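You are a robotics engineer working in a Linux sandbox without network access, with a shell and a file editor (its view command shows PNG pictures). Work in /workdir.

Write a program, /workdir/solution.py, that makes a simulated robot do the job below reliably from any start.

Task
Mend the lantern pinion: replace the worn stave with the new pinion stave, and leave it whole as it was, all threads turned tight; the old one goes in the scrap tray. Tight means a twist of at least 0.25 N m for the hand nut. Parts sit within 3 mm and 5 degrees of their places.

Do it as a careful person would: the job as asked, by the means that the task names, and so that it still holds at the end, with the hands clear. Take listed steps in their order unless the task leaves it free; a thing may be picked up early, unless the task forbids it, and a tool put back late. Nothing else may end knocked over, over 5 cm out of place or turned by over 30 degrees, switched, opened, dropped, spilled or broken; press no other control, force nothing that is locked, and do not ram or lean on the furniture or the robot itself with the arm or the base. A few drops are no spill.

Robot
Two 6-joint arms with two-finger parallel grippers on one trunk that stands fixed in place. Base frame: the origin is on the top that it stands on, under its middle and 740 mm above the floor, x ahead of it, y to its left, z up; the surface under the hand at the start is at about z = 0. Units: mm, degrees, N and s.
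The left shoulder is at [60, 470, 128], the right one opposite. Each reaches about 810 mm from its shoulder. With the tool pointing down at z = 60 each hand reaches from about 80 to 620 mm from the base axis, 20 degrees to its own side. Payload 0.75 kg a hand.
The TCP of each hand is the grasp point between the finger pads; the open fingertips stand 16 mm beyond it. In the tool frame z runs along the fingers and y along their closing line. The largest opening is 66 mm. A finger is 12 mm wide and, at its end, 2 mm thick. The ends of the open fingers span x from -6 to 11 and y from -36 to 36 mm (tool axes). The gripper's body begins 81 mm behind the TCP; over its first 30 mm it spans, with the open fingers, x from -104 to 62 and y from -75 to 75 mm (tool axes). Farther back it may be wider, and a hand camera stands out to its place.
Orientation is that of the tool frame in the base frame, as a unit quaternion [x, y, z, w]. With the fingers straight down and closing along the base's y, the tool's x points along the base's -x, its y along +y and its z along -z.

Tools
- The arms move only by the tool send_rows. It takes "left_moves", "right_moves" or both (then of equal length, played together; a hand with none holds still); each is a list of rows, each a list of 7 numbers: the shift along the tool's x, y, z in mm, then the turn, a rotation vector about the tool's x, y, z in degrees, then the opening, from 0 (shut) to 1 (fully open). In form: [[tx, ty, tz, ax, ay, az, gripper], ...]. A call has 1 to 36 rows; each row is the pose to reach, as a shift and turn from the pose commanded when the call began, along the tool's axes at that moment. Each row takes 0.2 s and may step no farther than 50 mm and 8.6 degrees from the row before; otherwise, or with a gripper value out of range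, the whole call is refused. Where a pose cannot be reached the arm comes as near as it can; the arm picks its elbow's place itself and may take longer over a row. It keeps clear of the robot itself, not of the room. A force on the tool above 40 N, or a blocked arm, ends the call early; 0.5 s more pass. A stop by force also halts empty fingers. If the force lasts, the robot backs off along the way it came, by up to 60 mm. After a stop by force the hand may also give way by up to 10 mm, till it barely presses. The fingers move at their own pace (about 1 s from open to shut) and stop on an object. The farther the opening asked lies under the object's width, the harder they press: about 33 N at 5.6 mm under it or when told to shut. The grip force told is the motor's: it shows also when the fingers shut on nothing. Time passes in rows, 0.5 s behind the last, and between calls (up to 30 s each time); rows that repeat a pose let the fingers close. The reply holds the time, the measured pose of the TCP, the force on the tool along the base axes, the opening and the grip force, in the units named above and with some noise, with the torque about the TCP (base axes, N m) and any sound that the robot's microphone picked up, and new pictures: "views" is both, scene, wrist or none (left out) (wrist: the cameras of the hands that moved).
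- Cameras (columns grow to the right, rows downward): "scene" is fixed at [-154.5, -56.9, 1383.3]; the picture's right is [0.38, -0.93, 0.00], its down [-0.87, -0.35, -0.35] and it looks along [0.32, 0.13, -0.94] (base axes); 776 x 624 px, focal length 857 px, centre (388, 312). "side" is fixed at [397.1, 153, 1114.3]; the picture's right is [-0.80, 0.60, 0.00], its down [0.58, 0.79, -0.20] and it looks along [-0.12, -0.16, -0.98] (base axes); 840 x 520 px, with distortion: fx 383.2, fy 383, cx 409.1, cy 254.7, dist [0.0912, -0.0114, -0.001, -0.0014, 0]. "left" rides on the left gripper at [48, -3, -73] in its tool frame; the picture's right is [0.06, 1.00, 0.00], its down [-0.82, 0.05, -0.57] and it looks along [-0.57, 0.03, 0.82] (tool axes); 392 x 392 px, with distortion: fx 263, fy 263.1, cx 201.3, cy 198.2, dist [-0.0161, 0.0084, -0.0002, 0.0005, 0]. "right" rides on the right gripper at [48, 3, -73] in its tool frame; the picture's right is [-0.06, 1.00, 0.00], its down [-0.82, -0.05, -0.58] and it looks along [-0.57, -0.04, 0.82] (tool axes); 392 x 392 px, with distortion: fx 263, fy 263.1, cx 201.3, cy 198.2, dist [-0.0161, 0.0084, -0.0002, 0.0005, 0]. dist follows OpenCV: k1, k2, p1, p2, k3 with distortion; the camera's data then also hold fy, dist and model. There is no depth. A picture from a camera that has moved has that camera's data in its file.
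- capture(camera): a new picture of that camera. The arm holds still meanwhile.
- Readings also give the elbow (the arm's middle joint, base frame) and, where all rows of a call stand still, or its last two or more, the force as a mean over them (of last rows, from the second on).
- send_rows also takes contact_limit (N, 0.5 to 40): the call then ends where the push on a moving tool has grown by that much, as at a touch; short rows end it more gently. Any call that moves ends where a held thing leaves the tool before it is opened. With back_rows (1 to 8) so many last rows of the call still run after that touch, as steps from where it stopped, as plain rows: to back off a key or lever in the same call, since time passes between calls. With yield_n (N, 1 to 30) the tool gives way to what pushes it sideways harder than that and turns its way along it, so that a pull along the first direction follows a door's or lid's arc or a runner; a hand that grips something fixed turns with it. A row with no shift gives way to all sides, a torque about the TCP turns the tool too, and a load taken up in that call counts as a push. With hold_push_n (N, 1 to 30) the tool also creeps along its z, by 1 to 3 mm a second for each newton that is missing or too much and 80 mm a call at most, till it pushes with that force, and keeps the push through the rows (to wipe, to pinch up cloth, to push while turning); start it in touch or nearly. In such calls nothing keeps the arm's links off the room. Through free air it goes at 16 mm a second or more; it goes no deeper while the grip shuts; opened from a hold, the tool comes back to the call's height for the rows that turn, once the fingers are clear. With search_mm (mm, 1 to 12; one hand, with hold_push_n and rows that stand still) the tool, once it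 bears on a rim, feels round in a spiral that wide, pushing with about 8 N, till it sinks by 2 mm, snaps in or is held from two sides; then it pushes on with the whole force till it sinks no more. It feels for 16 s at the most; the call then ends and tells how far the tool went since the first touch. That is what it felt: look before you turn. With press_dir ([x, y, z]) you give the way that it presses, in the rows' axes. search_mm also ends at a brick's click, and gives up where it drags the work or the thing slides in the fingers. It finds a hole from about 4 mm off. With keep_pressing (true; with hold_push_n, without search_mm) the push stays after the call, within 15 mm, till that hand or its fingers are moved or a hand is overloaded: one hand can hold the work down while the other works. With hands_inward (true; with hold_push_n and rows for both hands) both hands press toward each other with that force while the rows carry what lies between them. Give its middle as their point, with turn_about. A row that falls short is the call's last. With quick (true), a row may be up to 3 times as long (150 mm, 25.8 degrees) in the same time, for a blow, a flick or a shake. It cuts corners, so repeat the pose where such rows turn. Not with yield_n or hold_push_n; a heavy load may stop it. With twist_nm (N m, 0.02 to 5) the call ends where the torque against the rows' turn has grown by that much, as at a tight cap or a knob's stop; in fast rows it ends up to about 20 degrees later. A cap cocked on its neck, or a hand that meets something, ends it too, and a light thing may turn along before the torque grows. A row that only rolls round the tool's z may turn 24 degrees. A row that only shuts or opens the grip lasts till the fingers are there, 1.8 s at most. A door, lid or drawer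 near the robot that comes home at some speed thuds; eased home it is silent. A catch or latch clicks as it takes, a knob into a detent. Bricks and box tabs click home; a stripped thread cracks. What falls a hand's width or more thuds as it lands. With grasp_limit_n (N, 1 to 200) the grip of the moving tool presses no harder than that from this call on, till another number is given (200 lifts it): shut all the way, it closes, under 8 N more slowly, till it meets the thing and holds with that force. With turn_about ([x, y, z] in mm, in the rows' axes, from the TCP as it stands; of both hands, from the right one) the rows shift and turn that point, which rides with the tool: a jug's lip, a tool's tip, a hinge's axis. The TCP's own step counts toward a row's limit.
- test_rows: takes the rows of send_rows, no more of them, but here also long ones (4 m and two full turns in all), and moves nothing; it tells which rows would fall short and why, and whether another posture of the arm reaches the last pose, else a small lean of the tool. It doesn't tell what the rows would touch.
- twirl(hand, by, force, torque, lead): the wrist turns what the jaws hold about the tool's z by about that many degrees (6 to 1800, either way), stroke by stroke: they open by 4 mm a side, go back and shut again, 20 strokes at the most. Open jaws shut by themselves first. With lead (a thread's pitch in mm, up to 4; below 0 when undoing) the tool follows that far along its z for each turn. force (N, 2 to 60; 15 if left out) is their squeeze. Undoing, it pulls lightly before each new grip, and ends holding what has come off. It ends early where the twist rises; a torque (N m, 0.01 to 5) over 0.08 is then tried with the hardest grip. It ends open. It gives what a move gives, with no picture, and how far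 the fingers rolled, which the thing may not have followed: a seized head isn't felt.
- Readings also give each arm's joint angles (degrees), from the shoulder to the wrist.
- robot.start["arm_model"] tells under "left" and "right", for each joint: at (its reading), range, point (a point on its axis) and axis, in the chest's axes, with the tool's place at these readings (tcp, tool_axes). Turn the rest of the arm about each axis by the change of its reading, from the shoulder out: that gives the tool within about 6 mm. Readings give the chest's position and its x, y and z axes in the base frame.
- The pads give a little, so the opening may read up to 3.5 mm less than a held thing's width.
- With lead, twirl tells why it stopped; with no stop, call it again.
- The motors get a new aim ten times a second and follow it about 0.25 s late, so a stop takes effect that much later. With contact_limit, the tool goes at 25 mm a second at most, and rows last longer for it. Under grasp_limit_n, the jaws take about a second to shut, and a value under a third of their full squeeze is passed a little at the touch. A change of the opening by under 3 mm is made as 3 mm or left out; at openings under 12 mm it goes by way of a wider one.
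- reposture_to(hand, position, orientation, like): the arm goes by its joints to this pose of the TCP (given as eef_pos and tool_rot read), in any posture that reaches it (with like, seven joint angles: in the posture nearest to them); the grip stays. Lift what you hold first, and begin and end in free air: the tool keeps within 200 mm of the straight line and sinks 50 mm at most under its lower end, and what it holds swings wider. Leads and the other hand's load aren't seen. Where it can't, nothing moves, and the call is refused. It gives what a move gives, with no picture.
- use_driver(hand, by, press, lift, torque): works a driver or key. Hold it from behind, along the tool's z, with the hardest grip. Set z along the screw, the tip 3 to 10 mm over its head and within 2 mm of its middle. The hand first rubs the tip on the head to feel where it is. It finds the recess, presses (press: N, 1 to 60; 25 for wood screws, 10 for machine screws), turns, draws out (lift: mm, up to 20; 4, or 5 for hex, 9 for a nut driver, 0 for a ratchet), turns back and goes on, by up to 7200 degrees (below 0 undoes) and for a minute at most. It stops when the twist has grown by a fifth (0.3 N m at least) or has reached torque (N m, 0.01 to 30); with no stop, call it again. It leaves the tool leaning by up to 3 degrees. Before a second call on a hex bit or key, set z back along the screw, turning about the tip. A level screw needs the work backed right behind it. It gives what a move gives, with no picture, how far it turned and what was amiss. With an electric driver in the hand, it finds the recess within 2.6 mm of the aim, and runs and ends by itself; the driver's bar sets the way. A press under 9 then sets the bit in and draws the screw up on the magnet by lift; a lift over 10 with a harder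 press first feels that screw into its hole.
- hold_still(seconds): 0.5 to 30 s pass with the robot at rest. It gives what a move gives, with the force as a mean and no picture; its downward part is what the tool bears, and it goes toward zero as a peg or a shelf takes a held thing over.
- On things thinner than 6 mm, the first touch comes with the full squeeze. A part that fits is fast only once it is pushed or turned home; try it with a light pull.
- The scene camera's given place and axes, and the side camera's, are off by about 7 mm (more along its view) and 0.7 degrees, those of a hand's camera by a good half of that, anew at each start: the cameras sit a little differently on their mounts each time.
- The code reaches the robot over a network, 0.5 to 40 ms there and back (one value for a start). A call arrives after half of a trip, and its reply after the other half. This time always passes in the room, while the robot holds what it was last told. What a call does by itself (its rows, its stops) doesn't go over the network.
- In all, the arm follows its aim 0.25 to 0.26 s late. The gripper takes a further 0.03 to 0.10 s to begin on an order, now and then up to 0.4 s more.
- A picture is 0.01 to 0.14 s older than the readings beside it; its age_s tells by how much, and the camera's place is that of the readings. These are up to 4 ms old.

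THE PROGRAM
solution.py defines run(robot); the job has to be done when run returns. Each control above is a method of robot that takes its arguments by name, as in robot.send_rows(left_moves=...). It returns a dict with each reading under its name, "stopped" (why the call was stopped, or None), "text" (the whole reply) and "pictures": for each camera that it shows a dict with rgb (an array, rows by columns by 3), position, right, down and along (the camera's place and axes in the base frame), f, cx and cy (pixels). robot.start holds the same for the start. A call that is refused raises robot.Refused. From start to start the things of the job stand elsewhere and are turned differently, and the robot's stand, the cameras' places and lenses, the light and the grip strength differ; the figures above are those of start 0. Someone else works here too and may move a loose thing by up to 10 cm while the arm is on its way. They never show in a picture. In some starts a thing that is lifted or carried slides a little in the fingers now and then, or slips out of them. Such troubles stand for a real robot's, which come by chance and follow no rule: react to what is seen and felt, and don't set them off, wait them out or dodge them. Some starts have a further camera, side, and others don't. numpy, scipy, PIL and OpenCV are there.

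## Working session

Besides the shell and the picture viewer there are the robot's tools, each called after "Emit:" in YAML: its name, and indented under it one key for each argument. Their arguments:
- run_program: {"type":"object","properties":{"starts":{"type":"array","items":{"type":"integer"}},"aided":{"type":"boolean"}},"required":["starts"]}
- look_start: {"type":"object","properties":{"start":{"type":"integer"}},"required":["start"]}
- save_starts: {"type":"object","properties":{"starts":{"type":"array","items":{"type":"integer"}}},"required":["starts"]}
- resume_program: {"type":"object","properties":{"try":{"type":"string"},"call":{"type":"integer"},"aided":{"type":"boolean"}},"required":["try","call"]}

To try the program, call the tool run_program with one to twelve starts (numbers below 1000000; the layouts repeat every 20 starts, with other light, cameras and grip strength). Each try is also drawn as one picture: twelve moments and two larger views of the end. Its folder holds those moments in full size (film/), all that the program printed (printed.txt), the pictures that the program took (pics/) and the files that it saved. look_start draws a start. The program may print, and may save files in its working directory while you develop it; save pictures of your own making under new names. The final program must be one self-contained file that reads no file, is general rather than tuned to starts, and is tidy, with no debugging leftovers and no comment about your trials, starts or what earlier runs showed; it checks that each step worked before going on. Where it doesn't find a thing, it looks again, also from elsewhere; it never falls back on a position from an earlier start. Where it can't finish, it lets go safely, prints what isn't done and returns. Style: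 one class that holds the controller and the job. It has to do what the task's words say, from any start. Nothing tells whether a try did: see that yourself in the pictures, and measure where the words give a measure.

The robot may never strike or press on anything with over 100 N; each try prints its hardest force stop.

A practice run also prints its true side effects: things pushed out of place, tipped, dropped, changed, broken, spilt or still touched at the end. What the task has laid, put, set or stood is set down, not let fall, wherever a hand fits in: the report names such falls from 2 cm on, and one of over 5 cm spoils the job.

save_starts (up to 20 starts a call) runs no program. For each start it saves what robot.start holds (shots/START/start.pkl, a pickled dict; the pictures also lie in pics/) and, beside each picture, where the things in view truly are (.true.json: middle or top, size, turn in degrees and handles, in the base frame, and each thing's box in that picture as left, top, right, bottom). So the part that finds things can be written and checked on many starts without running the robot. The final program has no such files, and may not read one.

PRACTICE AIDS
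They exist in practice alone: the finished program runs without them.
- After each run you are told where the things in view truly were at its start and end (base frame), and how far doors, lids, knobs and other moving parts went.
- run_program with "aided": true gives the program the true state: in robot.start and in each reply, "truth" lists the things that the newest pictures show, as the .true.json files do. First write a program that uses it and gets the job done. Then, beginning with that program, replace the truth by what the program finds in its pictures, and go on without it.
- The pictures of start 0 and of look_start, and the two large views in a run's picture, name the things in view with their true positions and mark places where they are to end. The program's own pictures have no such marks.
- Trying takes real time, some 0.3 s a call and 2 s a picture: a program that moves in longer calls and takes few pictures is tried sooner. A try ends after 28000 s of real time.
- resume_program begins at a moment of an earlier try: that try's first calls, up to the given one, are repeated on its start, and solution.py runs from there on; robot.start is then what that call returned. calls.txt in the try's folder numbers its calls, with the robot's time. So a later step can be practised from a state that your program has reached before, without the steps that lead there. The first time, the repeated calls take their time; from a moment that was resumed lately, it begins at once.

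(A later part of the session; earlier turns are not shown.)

```bash
cd /workdir; ls -la --time-style=full-iso runs/003_start*/ | grep -v '^d'; cat > kin.py <<'EOF'
import numpy as np
from scipy.spatial.transform import Rotation as Rot
def rot(axis,a):
    return Rot.from_rotvec(np.asarray(axis,float)*a).as_matrix()
class Kin:
    def __init__(s,start,h):
        m=start['arm_model'][h]; idx=[0,1,3,4,5,6]
        s.at=np.radians(np.array(m['at'])[idx]); s.rng=np.radians(np.array(m['range'])[idx])
        A=np.array(start['chest axes']).T; c=np.array(start['chest position'])
        A=np.eye(3); c=np.array([0,0,128.])
        s.pt=np.array(m['point'])[idx]@A.T+c; ax=np.array(m['axis'])[idx]@A.T
        s.ax=ax/np.linalg.norm(ax,axis=1)[:,None]
        s.T0=np.eye(4); s.T0[:3,3]=A@np.array(m['tcp'])+c
        s.T0[:3,:3]=Rot.from_matrix(A@np.array(m['tool_axes']).T).as_matrix()
    def fk(s,q,jac=False):
        T=np.eye(4); P=[];W=[]
        for i in range(6):
            P.append(T[:3,:3]@s.pt[i]+T[:3,3]); W.append(T[:3,:3]@s.ax[i])
            E=np.eye(4); E[:3,:3]=rot(s.ax[i],q[i]-s.at[i]); E[:3,3]=s.pt[i]-E[:3,:3]@s.pt[i]
            T=T@E
        T=T@s.T0
        if not jac: return T
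        P=np.array(P);W=np.array(W)
        return T,np.vstack([np.cross(W,T[:3,3]-P).T,W.T])
    def ik(s,T,q):
        q=np.array(q,float)
        for k in range(30):
            F,J=s.fk(q,True)
            e=np.r_[T[:3,3]-F[:3,3],Rot.from_matrix(T[:3,:3]@F[:3,:3].T).as_rotvec()]
            d=np.linalg.solve(J,e); d*=min(1,0.3/np.abs(d).max()) if np.abs(d).max()>0 else 1
            q+=d
            if np.abs(d).max()<1e-8: break
        return q
def TT(p,quat):
    T=np.eye(4); T[:3,3]=p; T[:3,:3]=Rot.from_quat(quat).as_matrix(); return T
EOF
python3 -c "
import pickle,numpy as np
from kin import *
np.set_printoptions(precision=2,suppress=True,linewidth=200)
for st in [0]:
    S=pickle.load(open(f'shots/{st}/start.pkl','rb')); K=Kin(S,'right')
    for h in ['left','right']:
        k=Kin(S,h); print(k.fk(np.zeros(6))); print(k.fk(np.zeros(6),True)[1])
    L=pickle.load(open(f'runs/003_start{st}/log.pkl','rb'))
    for tag,p,qq,r in L[:125]:
        q=np.radians(np.array(r['right_joint angles'])[[0,1,3,4,5,6]])
        Tm=TT(r['right_eef_pos'],r['right_tool_rot'])
        qm=K.ik(Tm,q); qc=K.ik(TT(p,qq),q)
        print(tag,np.degrees(qc),'e',np.degrees(qm-qc),'rd',np.degrees(q-qm)[:3],Tm[:3,3]-p,r['right_contact_force'])
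"
```

```text
runs/003_start0/:
total 1572
-rw-r--r-- 1 agent agent    5131 1970-01-01 00:00:00.000000000 +0000 calls.txt
-rw-r--r-- 1 agent agent 1297973 1970-01-01 00:00:00.000000000 +0000 film.png
-rw-r--r-- 1 agent agent  282085 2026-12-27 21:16:02.703477609 +0000 log.pkl
-rw-r--r-- 1 agent agent       0 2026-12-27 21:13:35.448134143 +0000 printed.txt
-rw-r--r-- 1 agent agent    1630 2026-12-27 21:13:35.171864951 +0000 solution.py

runs/003_start1/:
total 1596
-rw-r--r-- 1 agent agent    5136 1970-01-01 00:00:00.000000000 +0000 calls.txt
-rw-r--r-- 1 agent agent 1320291 1970-01-01 00:00:00.000000000 +0000 film.png
-rw-r--r-- 1 agent agent  282085 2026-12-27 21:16:12.226624570 +0000 log.pkl
-rw-r--r-- 1 agent agent       0 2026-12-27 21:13:35.305247337 +0000 printed.txt
-rw-r--r-- 1 agent agent    1630 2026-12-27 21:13:35.021780594 +0000 solution.py
[[  1.     0.    -0.   119.38]
 [ -0.     1.    -0.   469.99]
 [  0.     0.     1.   927.85]
 [  0.     0.     0.     1.  ]]
[[ -0.01 799.85 499.8    0.01 199.81   0.07]
 [-59.38   0.06   0.04   0.22   0.03   0.09]
 [ -0.   -59.38   0.17   0.     0.14   0.  ]
 [  0.    -0.    -0.    -0.    -0.    -0.  ]
 [  0.     1.     1.     0.     1.     0.  ]
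 [ -1.     0.    -0.    -1.     0.    -1.  ]]
[[   1.     -0.     -0.    119.42]
 [   0.      1.     -0.   -469.96]
 [   0.      0.      1.    927.74]
 [   0.      0.      0.      1.  ]]
[[ -0.04 799.74 499.74  -0.01 199.71  -0.  ]
 [ 59.42  -0.02  -0.01  -0.04  -0.    -0.06]
 [  0.   -59.42   0.09   0.     0.06  -0.  ]
 [  0.     0.     0.    -0.     0.     0.  ]
 [  0.     1.     1.     0.     1.    -0.  ]
 [  1.     0.    -0.     1.    -0.     1.  ]]
 [ 61.07  16.08  62.4    0.   101.56   1.02] e [-0.19 -0.   -0.56  0.04  0.41  0.07] rd [ 0.02  0.03 -0.05] [ 1.1 -0.7  2.9] [4.3, 7.9, 9.1]
hold [ 61.07  16.08  62.4    0.   101.56   1.02] e [ 0.01 -0.01 -0.35 -0.22  0.23  0.12] rd [ 0.02  0.03 -0.05] [ 0.6 -0.3  1.9] [2.8, 5.3, 5.9]
hold [ 61.07  16.08  62.4    0.   101.56   1.02] e [ 0.01  0.02 -0.3  -0.16  0.24  0.13] rd [ 0.02  0.   -0.  ] [ 0.4 -0.3  1.4] [3.3, 4.7, 5.5]
hold [ 61.07  16.08  62.4    0.   101.56   1.02] e [ 0.02 -0.01 -0.18 -0.16  0.15  0.14] rd [ 0.01  0.03 -0.03] [ 0.3 -0.3  1. ] [2.9, 2.9, 4.3]
rad [ 61.07  16.32  62.05   0.   101.68   1.02] e [ 0.02 -0.25  0.2  -0.16  0.02  0.14] rd [ 0.01  0.04 -0.05] [-0.18 -1.18  0.9 ] [-2.1, -4.3, -2.4]
rad [ 61.07  16.55  61.7    0.   101.79   1.02] e [ 0.02 -0.46  0.49 -0.16 -0.07  0.15] rd [0.01 0.01 0.01] [-0.67 -1.95  1.  ] [-7.9, -15.2, -10.6]
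rad [ 61.07  16.79  61.35   0.   101.91   1.02] e [ 0.05 -0.74  0.84 -0.22 -0.24  0.16] rd [-0.02  0.04 -0.09] [-1.05 -2.73  1.3 ] [-8.2, -16.4, -10.7]
rad [ 61.07  17.03  60.99   0.   102.02   1.02] e [ 0.03 -0.52  0.48 -0.22 -0.1   0.14] rd [-0.   -0.11  0.13] [-0.53 -2.    1.5 ] [-9.7, -17.9, -12.0]
rad [ 61.07  17.27  60.63   0.   102.14   1.02] e [ 0.07 -0.49  0.39 -0.18 -0.19  0.29] rd [-0.04  0.02 -0.02] [-0.62 -1.28  1.8 ] [-8.7, -18.2, -11.0]
rad [ 61.07  17.51  60.27   0.   102.26   1.02] e [ 0.07 -0.69  0.65 -0.18 -0.25  0.28] rd [-0.04 -0.02  0.09] [-1.   -2.05  2.  ] [-9.2, -17.0, -10.8]
rad [ 61.07  17.76  59.9    0.   102.39   1.02] e [ 0.07 -0.82  0.82 -0.18 -0.29  0.28] rd [-0.04 -0.03  0.07] [-1.29 -2.53  2.1 ] [-9.4, -17.6, -11.8]
rad [ 61.07  18.    59.53   0.   102.51   1.02] e [ 0.03 -0.72  0.63 -0.18 -0.21  0.25] rd [-0.    0.02  0.03] [-0.87 -2.3   2.3 ] [-8.2, -18.5, -11.9]
rad [ 61.07  18.25  59.16   0.   102.64   1.02] e [ 0.08 -0.66  0.51 -0.18 -0.14  0.13] rd [-0.05  0.02  0.02] [-1.05 -1.98  2.5 ] [-10.0, -18.1, -11.9]
rad [ 61.07  18.49  58.79   0.   102.76   1.02] e [ 0.09 -0.72  0.72 -0.22 -0.13  0.14] rd [-0.06 -0.07  0.09] [-1.34 -2.55  1.9 ] [-8.8, -15.9, -9.7]
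rad [ 61.07  18.25  59.16   0.   102.64   1.02] e [ 0.1  -0.45  0.28 -0.22  0.03  0.15] rd [-0.07 -0.1   0.05] [-0.85 -1.58  2.  ] [-8.3, -14.6, -9.1]
rad [ 61.07  18.    59.53   0.   102.51   1.02] e [ 0.1  -0.2  -0.11 -0.22  0.17  0.14] rd [-0.07 -0.1   0.08] [-0.37 -0.7   2.1 ] [-3.9, -9.3, -5.2]
rad [ 61.07  17.76  59.9    0.   102.39   1.02] e [ 0.1   0.01 -0.29 -0.22  0.14  0.15] rd [ 0.03 -0.07  0.08] [0.11 0.17 1.4 ] [5.5, 8.7, 8.1]
rad [ 61.07  17.51  60.27   0.   102.26   1.02] e [ 0.06  0.24 -0.09 -0.14  0.06  0.12] rd [ 0.07 -0.05  0.02] [ 0.3   0.45 -1.4 ] [2.3, 3.4, 2.9]
rad [ 61.07  17.27  60.63   0.   102.14   1.02] e [ 0.05  0.45 -0.23 -0.18  0.15  0.11] rd [ 0.08 -0.02 -0.  ] [ 0.68  0.82 -2.3 ] [7.8, 11.9, 8.2]
rad [ 61.07  17.03  60.99   0.   102.02   1.02] e [ 0.09  0.7  -0.4  -0.22  0.23  0.15] rd [ 0.04 -0.03  0.01] [ 0.87  1.5  -3.3 ] [6.6, 13.8, 9.0]
rad [ 61.07  16.79  61.35   0.   101.91   1.02] e [ 0.06  0.81 -0.25 -0.16  0.07  0.12] rd [ 0.07  0.1  -0.19] [ 1.15  1.87 -4.9 ] [8.3, 15.8, 9.6]
rad [ 61.07  16.55  61.7    0.   101.79   1.02] e [ 0.04  1.14 -0.41 -0.14  0.16  0.11] rd [0.1  0.01 0.01] [ 1.63  2.55 -6.6 ] [8.8, 15.4, 9.6]
rad [ 61.07  16.32  62.05   0.   101.68   1.02] e [ 0.06  1.38 -0.31 -0.16  0.23  0.13] rd [0.07 0.01 0.06] [ 1.52  2.62 -8.9 ] [11.4, 19.5, 10.2]
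rad [ 61.07  16.08  62.4    0.   101.56   1.02] e [ 0.06  1.41 -0.32 -0.16  0.21  0.13] rd [0.07 0.01 0.02] [ 1.6  2.8 -9.1] [10.8, 20.3, 10.2]
rad [ 61.07  15.84  62.75   0.   101.45   1.02] e [ 0.1   1.48 -0.38 -0.19  0.35  0.16] rd [ 0.03 -0.13  0.13] [ 1.38  2.68 -9.3 ] [12.0, 20.1, 10.4]
rad [ 61.07  15.61  63.09   0.   101.34   1.02] e [ 0.1   1.67 -0.67 -0.19  0.46  0.16] rd [ 0.03 -0.08  0.17] [ 1.77  3.35 -9.2 ] [10.9, 18.6, 9.0]
rad [ 61.07  15.38  63.44   0.   101.23   1.02] e [ 0.07  1.53 -0.5  -0.19  0.42  0.13] rd [ 0.06 -0.11  0.06] [ 1.65  2.73 -9.  ] [11.4, 19.0, 10.1]
rad [ 61.07  15.15  63.78   0.   101.12   1.02] e [ 0.08  1.3  -0.08 -0.15  0.08  0.15] rd [ 0.06  0.05 -0.1 ] [ 1.33  2.5  -9.4 ] [10.9, 19.9, 10.1]
rad [ 61.07  14.91  64.11   0.   101.02   1.02] e [ 0.08  1.53 -0.42 -0.15  0.18  0.15] rd [0.06 0.05 0.  ] [ 1.82  3.38 -9.4 ] [11.1, 18.6, 9.0]
rad [ 61.07  14.68  64.45   0.   100.91   1.02] e [ 0.1   1.49 -0.36 -0.19  0.33  0.16] rd [ 0.03 -0.07  0.01] [ 1.4   2.75 -9.3 ] [10.3, 20.1, 9.7]
rad [ 61.07  14.45  64.78   0.   100.81   1.02] e [ 0.07  1.4  -0.13 -0.15  0.03  0.14] rd [ 0.06 -0.05  0.05] [ 1.59  2.93 -9.8 ] [11.0, 18.8, 9.3]
rad [ 61.07  14.23  65.11   0.   100.71   1.02] e [ 0.1   1.39 -0.23 -0.15  0.14  0.17] rd [ 0.03 -0.02  0.02] [ 1.37  2.9  -9.2 ] [10.8, 19.0, 9.5]
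rad [ 61.07  14.    65.44   0.   100.61   1.02] e [ 0.13  1.41 -0.4  -0.21  0.2   0.19] rd [-0.   -0.   -0.04] [ 1.45  3.18 -8.4 ] [10.2, 18.3, 9.3]
rad [ 61.07  13.77  65.77   0.   100.51   1.02] e [ 0.12  1.44 -0.38 -0.21  0.13  0.18] rd [ 0.01 -0.02  0.01] [ 1.64  3.35 -8.8 ] [10.3, 19.2, 10.3]
rad [ 61.07  14.    65.44   0.   100.61   1.02] e [ 0.13  1.19 -0.01 -0.21  0.02  0.19] rd [ 0.    0.01 -0.03] [ 1.05  2.38 -8.8 ] [8.9, 16.3, 7.1]
rad [ 61.07  14.23  65.11   0.   100.71   1.02] e [ 0.13  0.96  0.3  -0.21 -0.06  0.19] rd [ 0.    0.01 -0.01] [ 0.57  1.5  -8.7 ] [5.5, 7.9, 1.2]
rad [ 61.07  14.45  64.78   0.   100.81   1.02] e [ 0.13  0.74  0.58 -0.21 -0.12  0.19] rd [0.   0.   0.04] [ 0.09  0.63 -8.5 ] [-2.0, -3.0, -7.9]
rad [ 61.07  14.68  64.45   0.   100.91   1.02] e [ 0.14  0.45  0.96 -0.27 -0.31  0.19] rd [-0.01  0.06 -0.01] [-0.3  -0.25 -8.3 ] [-1.2, -2.9, -7.2]
rad [ 61.07  14.91  64.11   0.   101.02   1.02] e [ 0.1   0.29  0.71 -0.2  -0.21  0.16] rd [ 0.03 -0.1   0.07] [-0.28 -0.32 -5.8 ] [-5.9, -8.7, -9.9]
rad [ 61.07  15.15  63.78   0.   101.12   1.02] e [ 0.13  0.01  0.81 -0.22 -0.28  0.18] rd [ 0.01 -0.05  0.02] [-0.67 -0.8  -4.2 ] [-5.7, -10.8, -10.8]
rad [ 61.07  15.38  63.44   0.   101.23   1.02] e [ 0.11 -0.22  1.02 -0.18 -0.43  0.18] rd [ 0.02 -0.06  0.04] [-0.95 -1.27 -3.6 ] [-6.4, -11.6, -10.0]
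rad [ 61.07  15.61  63.09   0.   101.34   1.02] e [ 0.19 -0.46  0.67 -0.26 -0.19  0.23] rd [-0.05 -0.05  0.03] [-1.43 -1.55  0.  ] [-8.9, -14.2, -11.9]
rad [ 61.07  15.84  62.75   0.   101.45   1.02] e [ 0.13 -0.64  0.69 -0.22 -0.19  0.18] rd [0.   0.   0.06] [-1.42 -2.12  1.3 ] [-9.9, -17.4, -12.1]
rad [ 61.07  16.08  62.4    0.   101.56   1.02] e [ 0.14 -0.66  0.73 -0.22 -0.21  0.19] rd [-0.01 -0.12  0.16] [-1.5 -2.1  1.2] [-9.5, -17.5, -11.2]
tan [ 61.2   16.08  62.4    0.   101.56   1.15] e [-0.01 -0.71  0.74 -0.18 -0.32  0.05] rd [0.01 0.03 0.06] [-0.52 -2.38  1.6 ] [-6.3, -14.7, -10.2]
tan [ 61.33  16.08  62.4    0.   101.56   1.29] e [-0.09 -0.7   0.75 -0.18 -0.35 -0.02] rd [0.05 0.02 0.05] [ 0.05 -2.57  1.4 ] [-6.1, -13.7, -8.0]
tan [ 61.46  16.08  62.4    0.   101.56   1.42] e [-0.04 -0.69  0.69 -0.18 -0.29  0.02] rd [-0.02  0.01  0.01] [-0.27 -2.45  1.7 ] [-3.7, -8.0, -4.9]
tan [ 61.6   16.08  62.4    0.   101.56   1.55] e [-0.02 -0.71  0.76 -0.18 -0.34  0.04] rd [ 0.03  0.03 -0.06] [-0.4  -2.43  1.5 ] [-6.7, -14.8, -10.4]
tan [ 61.73  16.09  62.39   0.   101.57   1.68] e [-0.09 -0.69  0.66 -0.18 -0.27 -0.03] rd [ 0.06 -0.   -0.05] [ 0.08 -2.62  1.8 ] [-9.4, -16.7, -12.3]
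tan [ 61.86  16.09  62.39   0.   101.57   1.81] e [-0.07 -0.61  0.51 -0.19 -0.19 -0.01] rd [ 0.01  0.02 -0.  ] [ 0.05 -2.3   2.  ] [-5.0, -10.5, -6.0]
tan [ 61.99  16.09  62.38   0.   101.57   1.95] e [-0.13 -0.6   0.49 -0.19 -0.19 -0.07] rd [0.04 0.01 0.02] [ 0.53 -2.49  2.  ] [-6.3, -13.3, -8.7]
tan [ 62.12  16.1   62.38   0.   101.57   2.08] e [-0.07 -0.61  0.47 -0.19 -0.15 -0.11] rd [ 0.05  0.02 -0.05] [ 0.1  -2.37  2.2 ] [-8.1, -17.7, -11.9]
tan [ 62.26  16.1   62.37   0.   101.57   2.21] e [-0.14 -0.45  0.22 -0.22  0.1  -0.18] rd [-0.02 -0.05  0.11] [ 0.68 -2.55  2.3 ] [-8.2, -17.5, -12.5]
tan [ 62.39  16.11  62.36   0.   101.58   2.34] e [-0.04 -0.51  0.27 -0.19 -0.05 -0.08] rd [0.05 0.01 0.06] [ 0.05 -1.94  2.5 ] [-5.1, -12.5, -7.4]
tan [ 62.26  16.1   62.37   0.   101.57   2.21] e [ 0.1  -0.49  0.26 -0.19 -0.06  0.06] rd [ 0.05 -0.01 -0.03] [-0.82 -1.35  2.4 ] [-7.5, -14.4, -8.4]
tan [ 62.12  16.1   62.38   0.   101.57   2.08] e [ 0.22 -0.45  0.18 -0.19 -0.02  0.18] rd [ 0.05 -0.04  0.04] [-1.6  -0.77  2.5 ] [-7.0, -14.3, -9.8]
tan [ 61.99  16.09  62.38   0.   101.57   1.95] e [ 0.36 -0.44  0.15 -0.19  0.01  0.32] rd [ 0.05 -0.05  0.07] [-2.47 -0.29  2.6 ] [-5.5, -8.9, -5.6]
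tan [ 61.86  16.09  62.39   0.   101.57   1.81] e [ 0.29 -0.41  0.1  -0.19  0.02  0.25] rd [ 0.05 -0.08  0.11] [-1.95 -0.4   2.6 ] [-3.2, -4.3, -0.9]
tan [ 61.73  16.09  62.39   0.   101.57   1.68] e [ 0.35 -0.45  0.18 -0.19 -0.02  0.31] rd [0.02 0.07 0.03] [-2.42 -0.32  2.5 ] [-3.0, -3.5, -1.7]
tan [ 61.6   16.08  62.4    0.   101.56   1.55] e [ 0.25 -0.45  0.18 -0.18 -0.02  0.21] rd [0.05 0.07 0.03] [-1.8  -0.63  2.5 ] [0.4, 2.9, 3.4]
tan [ 61.46  16.08  62.4    0.   101.56   1.42] e [ 0.31 -0.33  0.08 -0.22  0.12  0.27] rd [ 0.02 -0.05  0.12] [-2.07 -0.45  2.1 ] [1.0, 3.2, 4.9]
tan [ 61.33  16.08  62.4    0.   101.56   1.29] e [ 0.32 -0.35  0.1  -0.22  0.11  0.27] rd [-0.05 -0.03  0.09] [-2.15 -0.47  2.1 ] [-1.1, 0.2, 0.8]
tan [ 61.2   16.08  62.4    0.   101.56   1.15] e [ 0.29 -0.36  0.16 -0.22  0.06  0.24] rd [ 0.01 -0.02  0.04] [-1.92 -0.58  1.9 ] [-1.3, -0.4, 0.7]
tan [ 61.07  16.08  62.4    0.   101.56   1.02] e [ 0.29 -0.31  0.07 -0.22  0.1   0.25] rd [ 0.04 -0.07  0.12] [-1.9 -0.4  2. ] [-2.2, -1.9, -0.6]
tan [ 60.94  16.08  62.4    0.   101.56   0.89] e [ 0.31 -0.34  0.13 -0.22  0.07  0.27] rd [ 0.05 -0.04  0.06] [-2.08 -0.42  1.9 ] [-1.1, -1.1, 0.6]
tan [ 60.81  16.08  62.4    0.   101.56   0.76] e [ 0.34 -0.33  0.11 -0.22  0.08  0.3 ] rd [ 0.05 -0.05  0.09] [-2.25 -0.23  1.9 ] [-1.8, -1.0, 1.2]
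tan [ 60.67  16.08  62.4    0.   101.56   0.63] e [ 0.34 -0.38  0.19 -0.22  0.05  0.29] rd [-0.01 -0.    0.01] [-2.33 -0.45  1.9 ] [0.0, -0.2, 1.5]
tan [ 60.54  16.08  62.4    0.   101.56   0.49] e [ 0.33 -0.36  0.2  -0.22  0.02  0.28] rd [ 0.03 -0.02  0.  ] [-2.2  -0.37  1.7 ] [-0.2, 0.0, 1.7]
tan [ 60.41  16.09  62.39   0.   101.57   0.36] e [ 0.31 -0.38  0.24 -0.22 -0.01  0.26] rd [-0.02 -0.01 -0.04] [-2.08 -0.48  1.6 ] [-2.3, -0.2, 1.8]
tan [ 60.28  16.09  62.39   0.   101.57   0.23] e [ 0.31 -0.39  0.26 -0.22 -0.01  0.27] rd [ 0.01 -0.   -0.05] [-2.15 -0.5   1.6 ] [-0.9, 0.3, 1.9]
tan [ 60.15  16.09  62.38   0.   101.57   0.1 ] e [ 0.23 -0.34  0.19 -0.22  0.01  0.19] rd [ 0.02 -0.05  0.02] [-1.53 -0.61  1.6 ] [-0.8, 1.2, 2.1]
tan [ 60.01  16.1   62.38   0.   101.57  -0.03] e [ 0.25 -0.42  0.33 -0.22 -0.05  0.21] rd [ 0.04  0.03 -0.11] [-1.8  -0.83  1.5 ] [0.0, 0.5, 2.1]
tan [ 59.88  16.1   62.37  -0.   101.57  -0.17] e [ 0.24 -0.4   0.34 -0.22 -0.08  0.2 ] rd [ 0.08  0.   -0.01] [-1.68 -0.75  1.3 ] [-0.5, 1.8, 2.9]
tan [ 59.75  16.11  62.36  -0.   101.58  -0.3 ] e [ 0.26 -0.42  0.35 -0.22 -0.07  0.21] rd [-0.01  0.02 -0.01] [-1.85 -0.76  1.4 ] [0.3, 1.8, 2.2]
tan [ 59.88  16.1   62.37  -0.   101.57  -0.17] e [ 0.12 -0.41  0.35 -0.22 -0.08  0.07] rd [ 0.    0.01 -0.02] [-0.88 -1.25  1.3 ] [-1.1, -1.0, -0.2]
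tan [ 60.01  16.1   62.38   0.   101.57  -0.03] e [-0.02 -0.41  0.37 -0.22 -0.1  -0.06] rd [ 0.    0.01 -0.05] [-0.   -1.73  1.2 ] [-1.6, -1.9, 0.5]
tan [ 60.15  16.09  62.38   0.   101.57   0.1 ] e [-0.09 -0.41  0.37 -0.22 -0.1  -0.03] rd [ 0.04  0.02 -0.06] [ 0.47 -2.01  1.2 ] [1.9, 2.4, 3.5]
tan [ 60.28  16.09  62.39   0.   101.57   0.23] e [-0.17 -0.41  0.39 -0.22 -0.12 -0.12] rd [-0.    0.12 -0.08] [ 1.05 -2.3   1.1 ] [-0.1, -0.7, 1.7]
tan [ 60.41  16.09  62.39   0.   101.57   0.36] e [-0.08 -0.38  0.4  -0.22 -0.16 -0.02] rd [-0.03  0.09 -0.1 ] [ 0.52 -1.78  0.8 ] [-1.3, -4.3, -2.6]
tan [ 60.54  16.08  62.4    0.   101.56   0.49] e [-0.21 -0.38  0.4  -0.22 -0.16 -0.25] rd [-0.03  0.09 -0.1 ] [ 1.4  -2.27  0.8 ] [-1.6, -3.8, -1.9]
tan [ 60.67  16.08  62.4    0.   101.56   0.63] e [-0.03 -0.38  0.34 -0.22 -0.1  -0.07] rd [ 0.05  0.1  -0.04] [ 0.17 -1.65  1.1 ] [-4.7, -10.3, -5.8]
tan [ 60.81  16.08  62.4    0.   101.56   0.76] e [-0.13 -0.38  0.35 -0.22 -0.1  -0.18] rd [ 0.02  0.1  -0.05] [ 0.85 -2.03  1.1 ] [0.7, -0.1, 3.1]
tan [ 60.94  16.08  62.4    0.   101.56   0.89] e [-0.12 -0.36  0.34 -0.22 -0.12 -0.16] rd [-0.02  0.08 -0.05] [ 0.82 -1.92  1.  ] [-4.1, -8.4, -5.7]
tan [ 61.07  16.08  62.4    0.   101.56   1.02] e [-0.03 -0.37  0.33 -0.22 -0.1  -0.07] rd [ 0.06  0.09 -0.13] [ 0.2 -1.6  1.1] [-2.3, -4.5, -4.0]
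up [ 61.07  16.13  62.14   0.   101.78   1.02] e [-0.02 -0.39  0.56 -0.22 -0.31 -0.06] rd [ 0.05  0.07 -0.1 ] [ 0.2 -1.5  0.1] [-2.0, -4.6, -2.5]
up [ 61.07  16.18  61.87   0.   102.     1.02] e [-0.02 -0.4   0.74 -0.2  -0.23 -0.06] rd [ 0.05  0.02 -0.01] [-0.2 -2.1 -0.8] [-6.5, -11.5, -10.8]
up [ 61.07  16.23  61.6    0.   102.22   1.02] e [ 0.04 -0.44  0.83 -0.2  -0.27  0.  ] rd [-0.01  0.01 -0.03] [-0.7 -2.  -0.9] [-6.8, -15.6, -12.2]
up [ 61.07  16.28  61.33   0.   102.44   1.02] e [ 0.06 -0.43  0.84 -0.26 -0.38 -0.  ] rd [-0.02 -0.05  0.04] [-0.4 -1.7 -1. ] [-7.1, -14.7, -11.6]
up [ 61.07  16.33  61.05   0.   102.66   1.02] e [ 0.08 -0.49  0.82 -0.26 -0.31  0.02] rd [-0.05 -0.05  0.03] [-0.7 -1.9 -0.5] [-8.6, -15.5, -12.4]
up [ 61.07  16.39  60.78   0.   102.88   1.02] e [ 0.06 -0.52  0.85 -0.26 -0.31  0.01] rd [-0.03 -0.06  0.07] [-0.7 -2.1 -0.4] [-7.9, -13.7, -11.9]
up [ 61.07  16.44  60.5    0.   103.11   1.02] e [ 0.06 -0.61  0.88 -0.26 -0.25  0.  ] rd [-0.03 -0.04  0.03] [-0.9 -2.5  0.1] [-8.8, -15.6, -12.2]
up [ 61.07  16.5   60.22   0.   103.33   1.02] e [ 0.04 -0.66  0.68 -0.22 -0.16 -0.01] rd [ 0.09 -0.04 -0.  ] [-0.9 -2.5  1.5] [-8.8, -16.2, -11.7]
up [ 61.07  16.56  59.94   0.   103.55   1.02] e [ 0.06 -0.67  0.79 -0.26 -0.11 -0.  ] rd [0.07 0.01 0.07] [-1.1 -2.9  1. ] [-8.7, -16.1, -12.9]
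up [ 61.07  16.62  59.65   0.   103.78   1.02] e [ 0.08 -0.72  0.85 -0.22 -0.27  0.03] rd [0.05 0.   0.1 ] [-1.2 -2.5  1.1] [-9.0, -17.4, -12.5]
up [ 61.07  16.56  59.94   0.   103.55   1.02] e [ 0.07 -0.62  0.49 -0.22 -0.01  0.02] rd [ 0.06 -0.03  0.07] [-1.1 -2.4  2.2] [-9.1, -16.2, -10.1]
up [ 61.07  16.5   60.22   0.   103.33   1.02] e [ 0.07 -0.57  0.21 -0.22  0.22  0.02] rd [ 0.06 -0.03  0.07] [-1.1 -2.4  3.2] [-1.3, -2.5, 1.0]
up [ 61.07  16.44  60.5    0.   103.11   1.02] e [ 0.07 -0.49  0.08 -0.18  0.12  0.03] rd [ 0.06 -0.05  0.12] [-0.8 -1.6  3.3] [3.6, 5.4, 7.8]
up [ 61.07  16.39  60.78   0.   102.88   1.02] e [ 0.1  -0.43 -0.12 -0.24  0.16  0.05] rd [ 0.03 -0.06  0.05] [-0.6 -1.2  3.9] [3.7, 5.5, 9.0]
up [ 61.07  16.33  61.05   0.   102.66   1.02] e [ 0.05 -0.36 -0.38 -0.24  0.35 -0.01] rd [ 0.08 -0.07  0.13] [-0.2 -1.3  4.7] [2.7, 3.4, 7.1]
up [ 61.07  16.28  61.33   0.   102.44   1.02] e [ 0.03 -0.44 -0.17 -0.2   0.06 -0.02] rd [ 0.1   0.06 -0.16] [ 0.  -1.   4.2] [3.5, 6.0, 8.6]
up [ 61.07  16.23  61.6    0.   102.22   1.02] e [ 0.08 -0.35 -0.08 -0.24  0.04  0.03] rd [ 0.05  0.02 -0.11] [-0.2 -0.8  3.1] [3.5, 6.4, 8.4]
up [ 61.07  16.18  61.87   0.   102.     1.02] e [ 0.05 -0.24 -0.39 -0.18  0.33  0.01] rd [ 0.08 -0.04  0.02] [-0.2 -0.8  3.8] [1.9, 2.0, 5.3]
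up [ 61.07  16.13  62.14   0.   101.78   1.02] e [ 0.06 -0.16 -0.38 -0.18  0.25  0.02] rd [ 0.07 -0.06  0.04] [ 0.  -0.4  3.2] [4.4, 6.7, 7.9]
up [ 61.07  16.08  62.4    0.   101.56   1.02] e [ 0.06 -0.13 -0.49 -0.18  0.33  0.02] rd [ 0.07 -0.05 -0.02] [ 0.  -0.3  3.5] [5.3, 6.6, 9.1]
up [ 61.07  16.03  62.67   0.   101.35   1.02] e [ 0.12 -0.17 -0.26 -0.22  0.29  0.07] rd [ 0.01  0.04 -0.11] [-0.5 -0.6  2.6] [4.2, 8.7, 8.4]
up [ 61.07  15.99  62.93   0.   101.13   1.02] e [ 0.09 -0.   -0.62 -0.22  0.49  0.04] rd [ 0.04 -0.08  0.09] [ 0.  -0.2  3.2] [4.2, 7.9, 8.2]
up [ 61.07  15.94  63.19   0.   100.91   1.02] e [ 0.1  -0.03 -0.15 -0.26  0.2   0.05] rd [ 0.03 -0.01 -0.05] [-0.1 -0.4  1. ] [5.1, 10.0, 8.4]
up [ 61.07  15.9   63.45   0.   100.7    1.02] e [ 0.13 -0.01 -0.16 -0.26  0.19  0.08] rd [ 0.    0.01 -0.09] [-0.2 -0.2  0.9] [3.0, 6.4, 5.2]
up [ 61.07  15.85  63.71   0.   100.48   1.02] e [ 0.1   0.02 -0.11 -0.26  0.11  0.05] rd [ 0.03  0.02 -0.1 ] [ 0.1 -0.1  0.4] [4.5, 9.1, 9.3]
up [ 61.07  15.81  63.97   0.   100.27   1.02] e [ 0.1   0.11 -0.26 -0.26  0.17  0.05] rd [ 0.04 -0.02 -0.11] [0.3 0.2 0.5] [5.2, 8.7, 7.7]
up [ 61.07  15.77  64.22   0.   100.05   1.02] e [ 0.09  0.26 -0.48 -0.3   0.4   0.04] rd [ 0.04 -0.13  0.16] [0.5 0.2 0.5] [4.9, 9.6, 8.4]
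up [61.07 15.73 64.48  0.   99.84  1.02] e [ 0.08  0.18 -0.5  -0.26  0.34  0.03] rd [ 0.05 -0.01 -0.08] [0.5 0.3 1.2] [5.1, 10.4, 8.7]
up [61.07 15.69 64.73  0.   99.63  1.02] e [ 0.1   0.26 -0.27 -0.24  0.28  0.06] rd [ 0.03 -0.05  0.04] [ 0.2  0.2 -0.6] [7.0, 11.0, 8.0]
up [61.07 15.65 64.98  0.   99.42  1.02] e [ 0.09  0.28 -0.33 -0.24  0.33  0.05] rd [ 0.04 -0.03  0.05] [ 0.3  0.2 -0.4] [5.4, 10.9, 8.0]
up [61.07 15.69 64.73  0.   99.63  1.02] e [ 0.1   0.23 -0.04 -0.24  0.09  0.06] rd [ 0.03 -0.01  0.01] [ 0.2  0.2 -1.5] [3.7, 6.7, 4.9]
up [61.07 15.73 64.48  0.   99.84  1.02] e [ 0.1   0.19  0.21 -0.24 -0.12  0.06] rd [ 0.03 -0.01  0.01] [ 0.2  0.2 -2.5] [1.1, 1.5, 0.4]
up [ 61.07  15.77  64.22   0.   100.05   1.02] e [ 0.09  0.13  0.49 -0.24 -0.34  0.05] rd [ 0.04  0.01 -0.02] [ 0.2  0.1 -3.5] [-1.4, -4.1, -5.8]
up [ 61.07  15.81  63.97   0.   100.27   1.02] e [ 0.11  0.11  0.59 -0.32 -0.11  0.05] rd [ 0.02 -0.02  0.04] [-0.2 -0.9 -3.9] [-6.2, -10.8, -11.0]
up [ 61.07  15.85  63.71   0.   100.48   1.02] e [ 0.1  -0.02  0.93 -0.28 -0.47  0.05] rd [ 0.03  0.07 -0.14] [-0.2 -0.8 -4.6] [-5.5, -9.8, -9.9]
up [ 61.07  15.9   63.45   0.   100.7    1.02] e [ 0.12  0.07  0.59 -0.28 -0.23  0.07] rd [ 0.01 -0.07  0.06] [-0.2 -0.5 -3.6] [-6.7, -12.8, -11.2]
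up [ 61.07  15.94  63.19   0.   100.91   1.02] e [ 0.14 -0.04  0.8  -0.28 -0.33  0.09] rd [-0.01  0.    0.  ] [-0.6 -0.8 -3.8] [-6.0, -12.2, -10.8]
up [ 61.07  15.99  62.93   0.   101.13   1.02] e [ 0.14 -0.13  1.06 -0.28 -0.5   0.09] rd [-0.01  0.04 -0.1 ] [-0.7 -1.  -4.5] [-5.1, -11.6, -10.5]
up [ 61.07  16.03  62.67   0.   101.35   1.02] e [ 0.15 -0.05  0.56 -0.34 -0.18  0.08] rd [-0.02 -0.08  0.07] [-0.4 -0.8 -2.5] [-7.1, -12.1, -10.4]
up [ 61.07  16.08  62.4    0.   101.56   1.02] e [ 0.14 -0.23  0.74 -0.3  -0.34  0.08] rd [-0.01  0.05 -0.05] [-0.6 -1.  -2.1] [-6.7, -13.5, -11.0]
rrad [ 60.93  16.08  62.4    0.31 101.56   0.94] e [ 0.23 -0.16  0.6  -0.45 -0.23  0.14] rd [ 0.04 -0.02 -0.  ] [-0.7 -0.8 -1.9] [-3.2, -6.3, -4.6]
```

```bash
cd /workdir; cat > plot.py <<'EOF'
import numpy as np, cv2
def plot(panels,out,cols=3,w=600,h=400):
    rows=(len(panels)+cols-1)//cols
    W=np.full((rows*h,cols*w,3),255,np.uint8)
    C=[(200,0,0),(0,0,220),(0,150,0),(150,0,150),(0,140,200),(80,80,80)]
    for k,(title,series) in enumerate(panels):
        im=W[(k//cols)*h:(k//cols+1)*h,(k%cols)*w:(k%cols+1)*w]
        X=np.concatenate([np.asarray(s[0],float) for s in series]);Y=np.concatenate([np.asarray(s[1],float) for s in series])
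        x0,x1,y0,y1=X.min(),X.max()+1e-9,Y.min(),Y.max()+1e-9
        f=lambda x,y:(int(50+(x-x0)/(x1-x0)*(w-70)),int(h-30-(y-y0)/(y1-y0)*(h-60)))
        for v in np.linspace(y0,y1,5):
            cv2.line(im,f(x0,v),f(x1,v),(225,225,225)); cv2.putText(im,'%.2f'%v,(2,f(x0,v)[1]),0,0.4,(0,0,0))
        for v in np.linspace(x0,x1,5):
            cv2.line(im,f(v,y0),f(v,y1),(225,225,225)); cv2.putText(im,'%.2f'%v,(f(v,y0)[0]-15,h-10),0,0.4,(0,0,0))
        for j,s in enumerate(series):
            P=[f(x,y) for x,y in zip(s[0],s[1])]
            if len(s)<3:
                for a,b in zip(P,P[1:]): cv2.line(im,a,b,C[j%6],1,cv2.LINE_AA)
            for a in P: cv2.circle(im,a,2,C[j%6],-1)
        cv2.putText(im,title,(60,15),0,0.5,(0,0,0))
    cv2.imwrite(out,W)
EOF
python3 -c "
import pickle,numpy as np
from kin import *
from plot import plot
np.set_printoptions(precision=2,suppress=True,linewidth=200)
D=[]
for st in [0,1]:
    S=pickle.load(open(f'shots/{st}/start.pkl','rb')); K=Kin(S,'right')
    L=pickle.load(open(f'runs/003_start{st}/log.pkl','rb'))
    E=[];Tq=[];QC=[]
    for tag,p,qq,r in L:
        q=np.radians(np.array(r['right_joint angles'])[[0,1,3,4,5,6]])
        Tm=TT(r['right_eef_pos'],r['right_tool_rot'])
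        qm=K.ik(Tm,q); qc=K.ik(TT(p,qq),q)
        J=K.fk(qm,True)[1]; J[:3]/=1000
        E.append(np.degrees(qm-qc)); Tq.append(J.T@np.r_[r['right_contact_force'],r['right_moment']]); QC.append(np.degrees(qc))
    D.append((np.array(E),np.array(Tq),np.array(QC)))
plot([('j%d e vs tau'%j,[(d[0][:,j],d[1][:,j]) for d in D]) for j in range(6)]+[('j%d cmd vs q'%j,[(d[2][:,j],d[2][:,j]+d[0][:,j]) for d in D]) for j in range(6)],'view/p.png')
"
```

```text
(no output)
```

View /workdir/view/p.png

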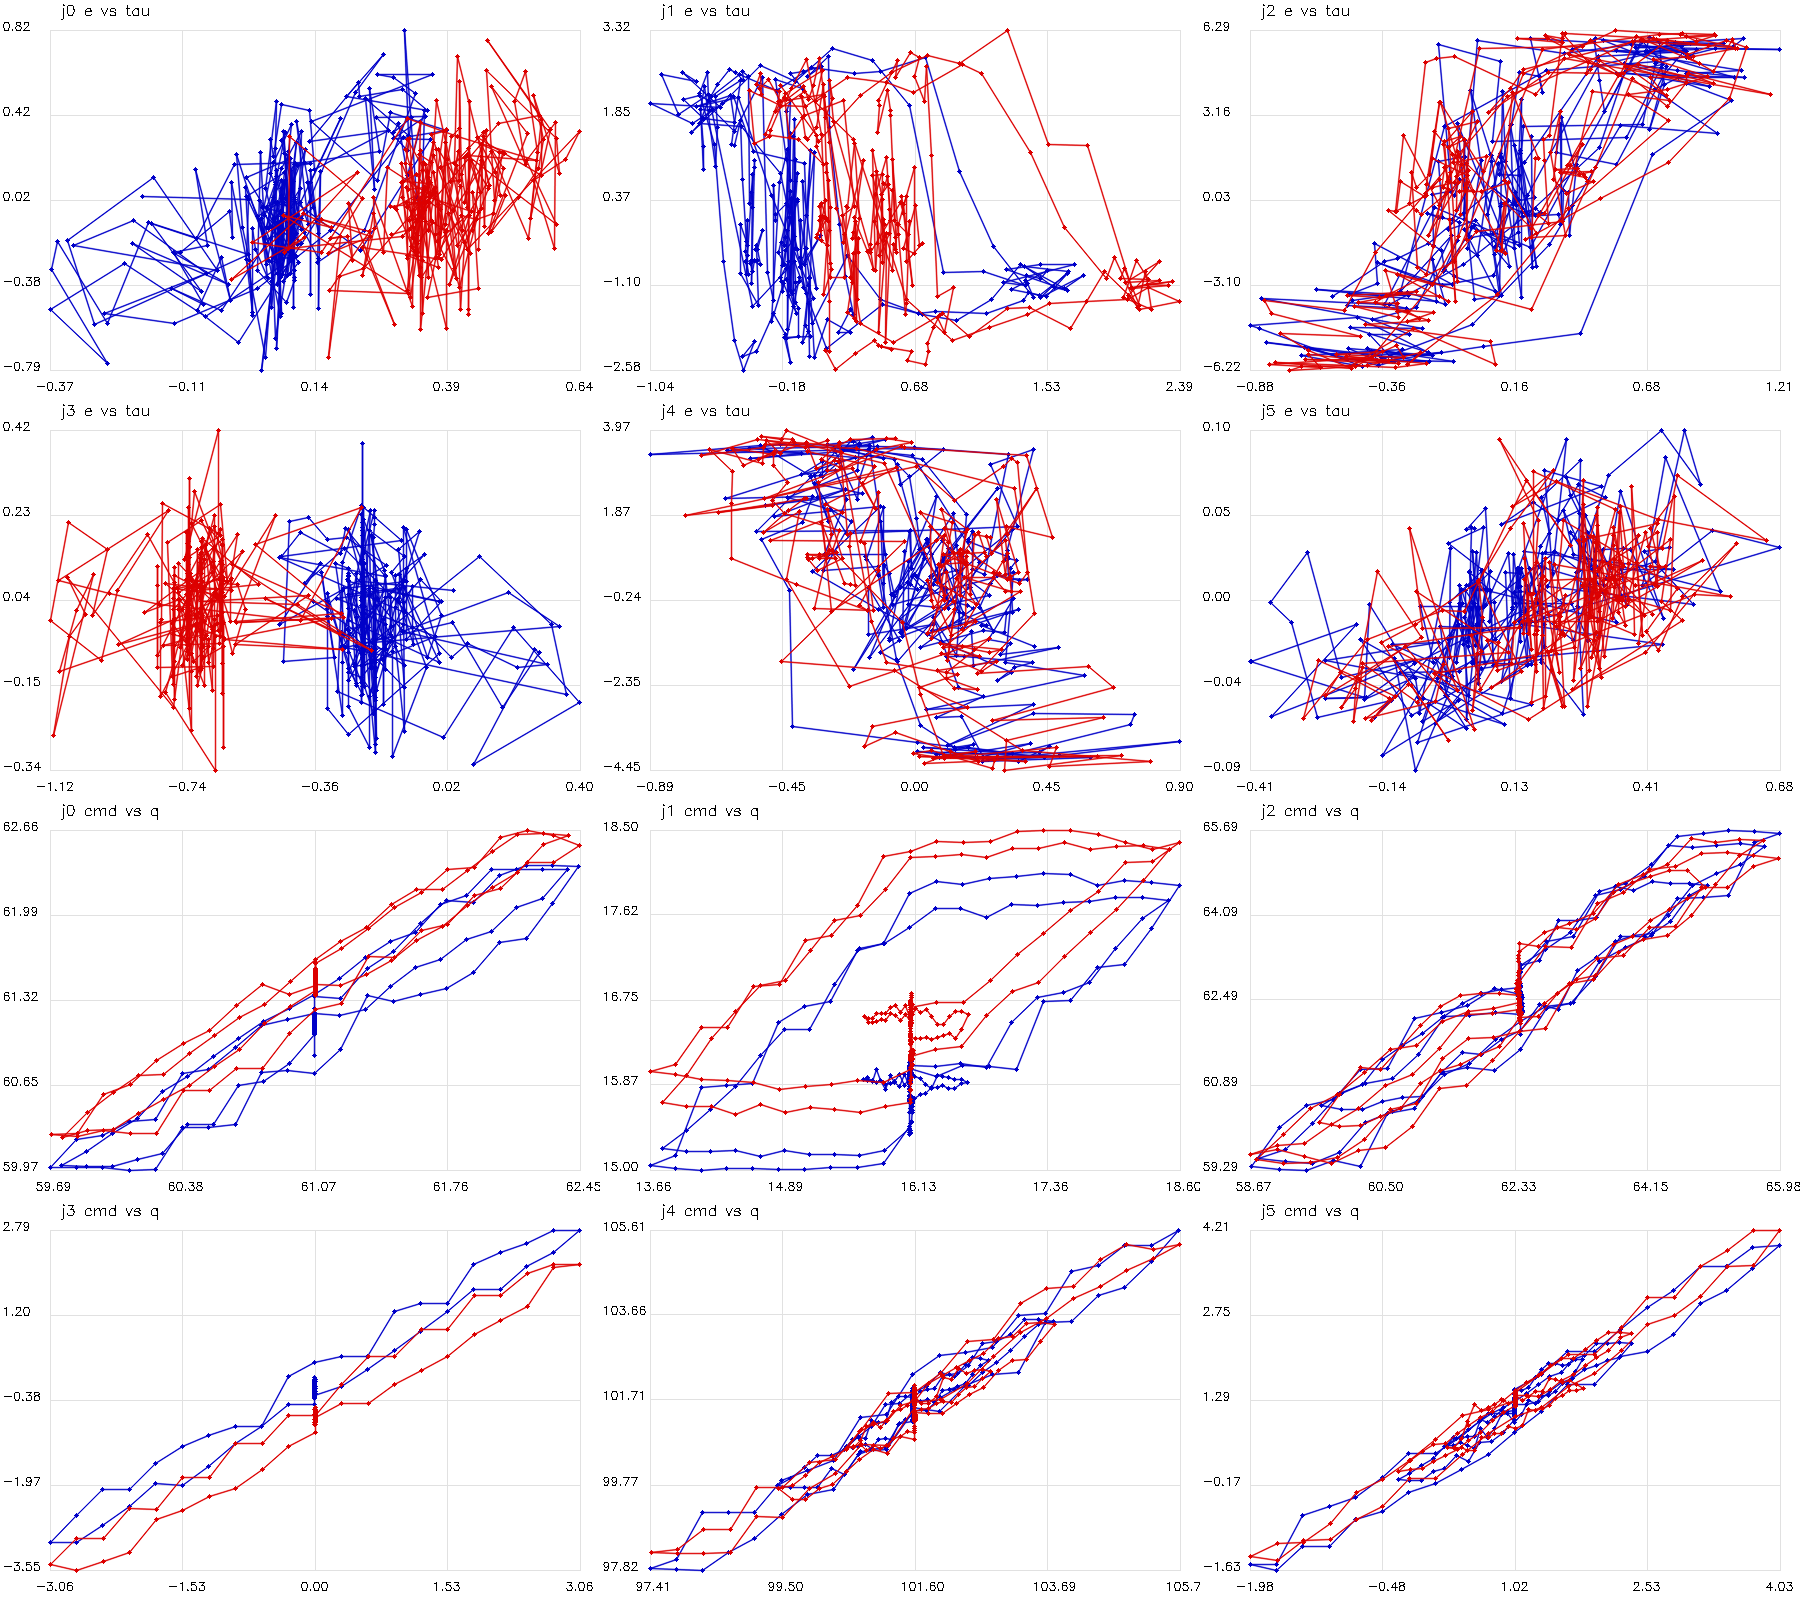

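```bash
cd /workdir; cat > solution.py <<'EOF'
import numpy as np, pickle, os, sys, time
sys.path.insert(0,'/workdir')
from scipy.spatial.transform import Rotation as Rot
from kin import *
def run(robot):
    log=[]
    st={'r':robot.start}
    def pose(h):
        r=st['r']; return np.array(r[h+'_eef_pos']), Rot.from_quat(r[h+'_tool_rot'])
    cmd={h:list(pose(h)) for h in ('left','right')}
    def goto(h,p,R,g=1.0,step=30,views='wrist',hold=2):
        p0,R0=cmd[h]
        d=R0.inv().apply(np.array(p)-p0); w=np.degrees((R0.inv()*R).as_rotvec())
        n=int(max(1,np.ceil(np.linalg.norm(d)/step),np.ceil(np.linalg.norm(w)/8)))
        rows=[[*(d*k/n),*(w*k/n),g] for k in range(1,n+1)]
        rows+=[rows[-1]]*hold
        r=robot.send_rows(**{h+'_moves':[[float(x) for x in q] for q in rows]},views=views)
        st['r']=r; cmd[h]=[np.array(p,float),R]
        p1,R1=pose(h); print(h,np.round(p),np.round(p1-p,1),r['stopped'],r[h+'_joint angles'])
        if r['stopped']: cmd[h]=list(pose(h))
        if views!='none': log.append((h,np.array(p,float),R.as_quat(),r))
        return r
    down=Rot.from_quat([0,1,0,0])
    def D(yaw,pitch=0,roll=0): return Rot.from_euler('z',yaw,degrees=True)*Rot.from_euler('yx',[-pitch,roll],degrees=True)*down
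    c=[t for t in robot.start['truth'] if t['name']=='top disc'][0]['centre']
    C=np.array([c[0],c[1],0.])
    for h in ('right','left'):
        sg=1 if h=='right' else -1
        sh=np.array([60,-470*sg,0.]); d=C-sh; L=np.linalg.norm(d); d/=L; t=np.array([-d[1],d[0],0]); a=np.degrees(np.arctan2(d[1],d[0]))
        goto(h,sh+d*300+[0,0,300],D(a),views='none')
        m=min(L,490)
        for rr,tt,z,yaw,pi,ro in [(m-150,0,280,0,0,0),(m-100,0,280,0,0,0),(m-50,0,280,0,0,0),(m-50,0,255,0,0,0),(m-20,0,255,0,0,0),(m,0,255,0,0,0),(m-20,0,255,0,0,0),(m-50,0,255,0,0,0),
                                  (m-40,30,255,0,0,0),(m-40,0,255,0,0,0),(m-40,-30,255,0,0,0),(m-40,0,255,0,0,0),
                                  (m-20,-20,255,45,0,0),(m-10,-40,255,90,0,0),(m-20,-20,255,45,0,0),(m-20,20,255,-45,0,0),(m-10,40,255,-90,0,0),(m-20,20,255,-45,0,0),
                                  (m-40,0,255,0,10,0),(m-40,0,255,0,0,10),(m-40,0,255,0,0,-10),(L-70,0,250,0,20,0),(L-130,0,200,0,20,0),(L-150,0,150,0,25,0),(L-140,0,100,0,0,0),(L-160,0,220,0,0,0)]:
            goto(h,sh+d*rr+t*tt+[0,0,z],D(a+yaw,pi,ro))
        goto(h,sh+d*300+[0,0,250],D(a),views='none')
        goto(h,[280,-400*sg,200],D(a/2),views='wrist')
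        for g in (0.75,0.5,0.25,0.0): goto(h,[280,-400*sg,200],D(a/2),g=g,views='wrist',hold=3)
        goto(h,[280,-450*sg,300],D(0),views='none')
    pickle.dump((robot.start,log),open('log.pkl','wb'))
EOF
```

```text
(no output)
```

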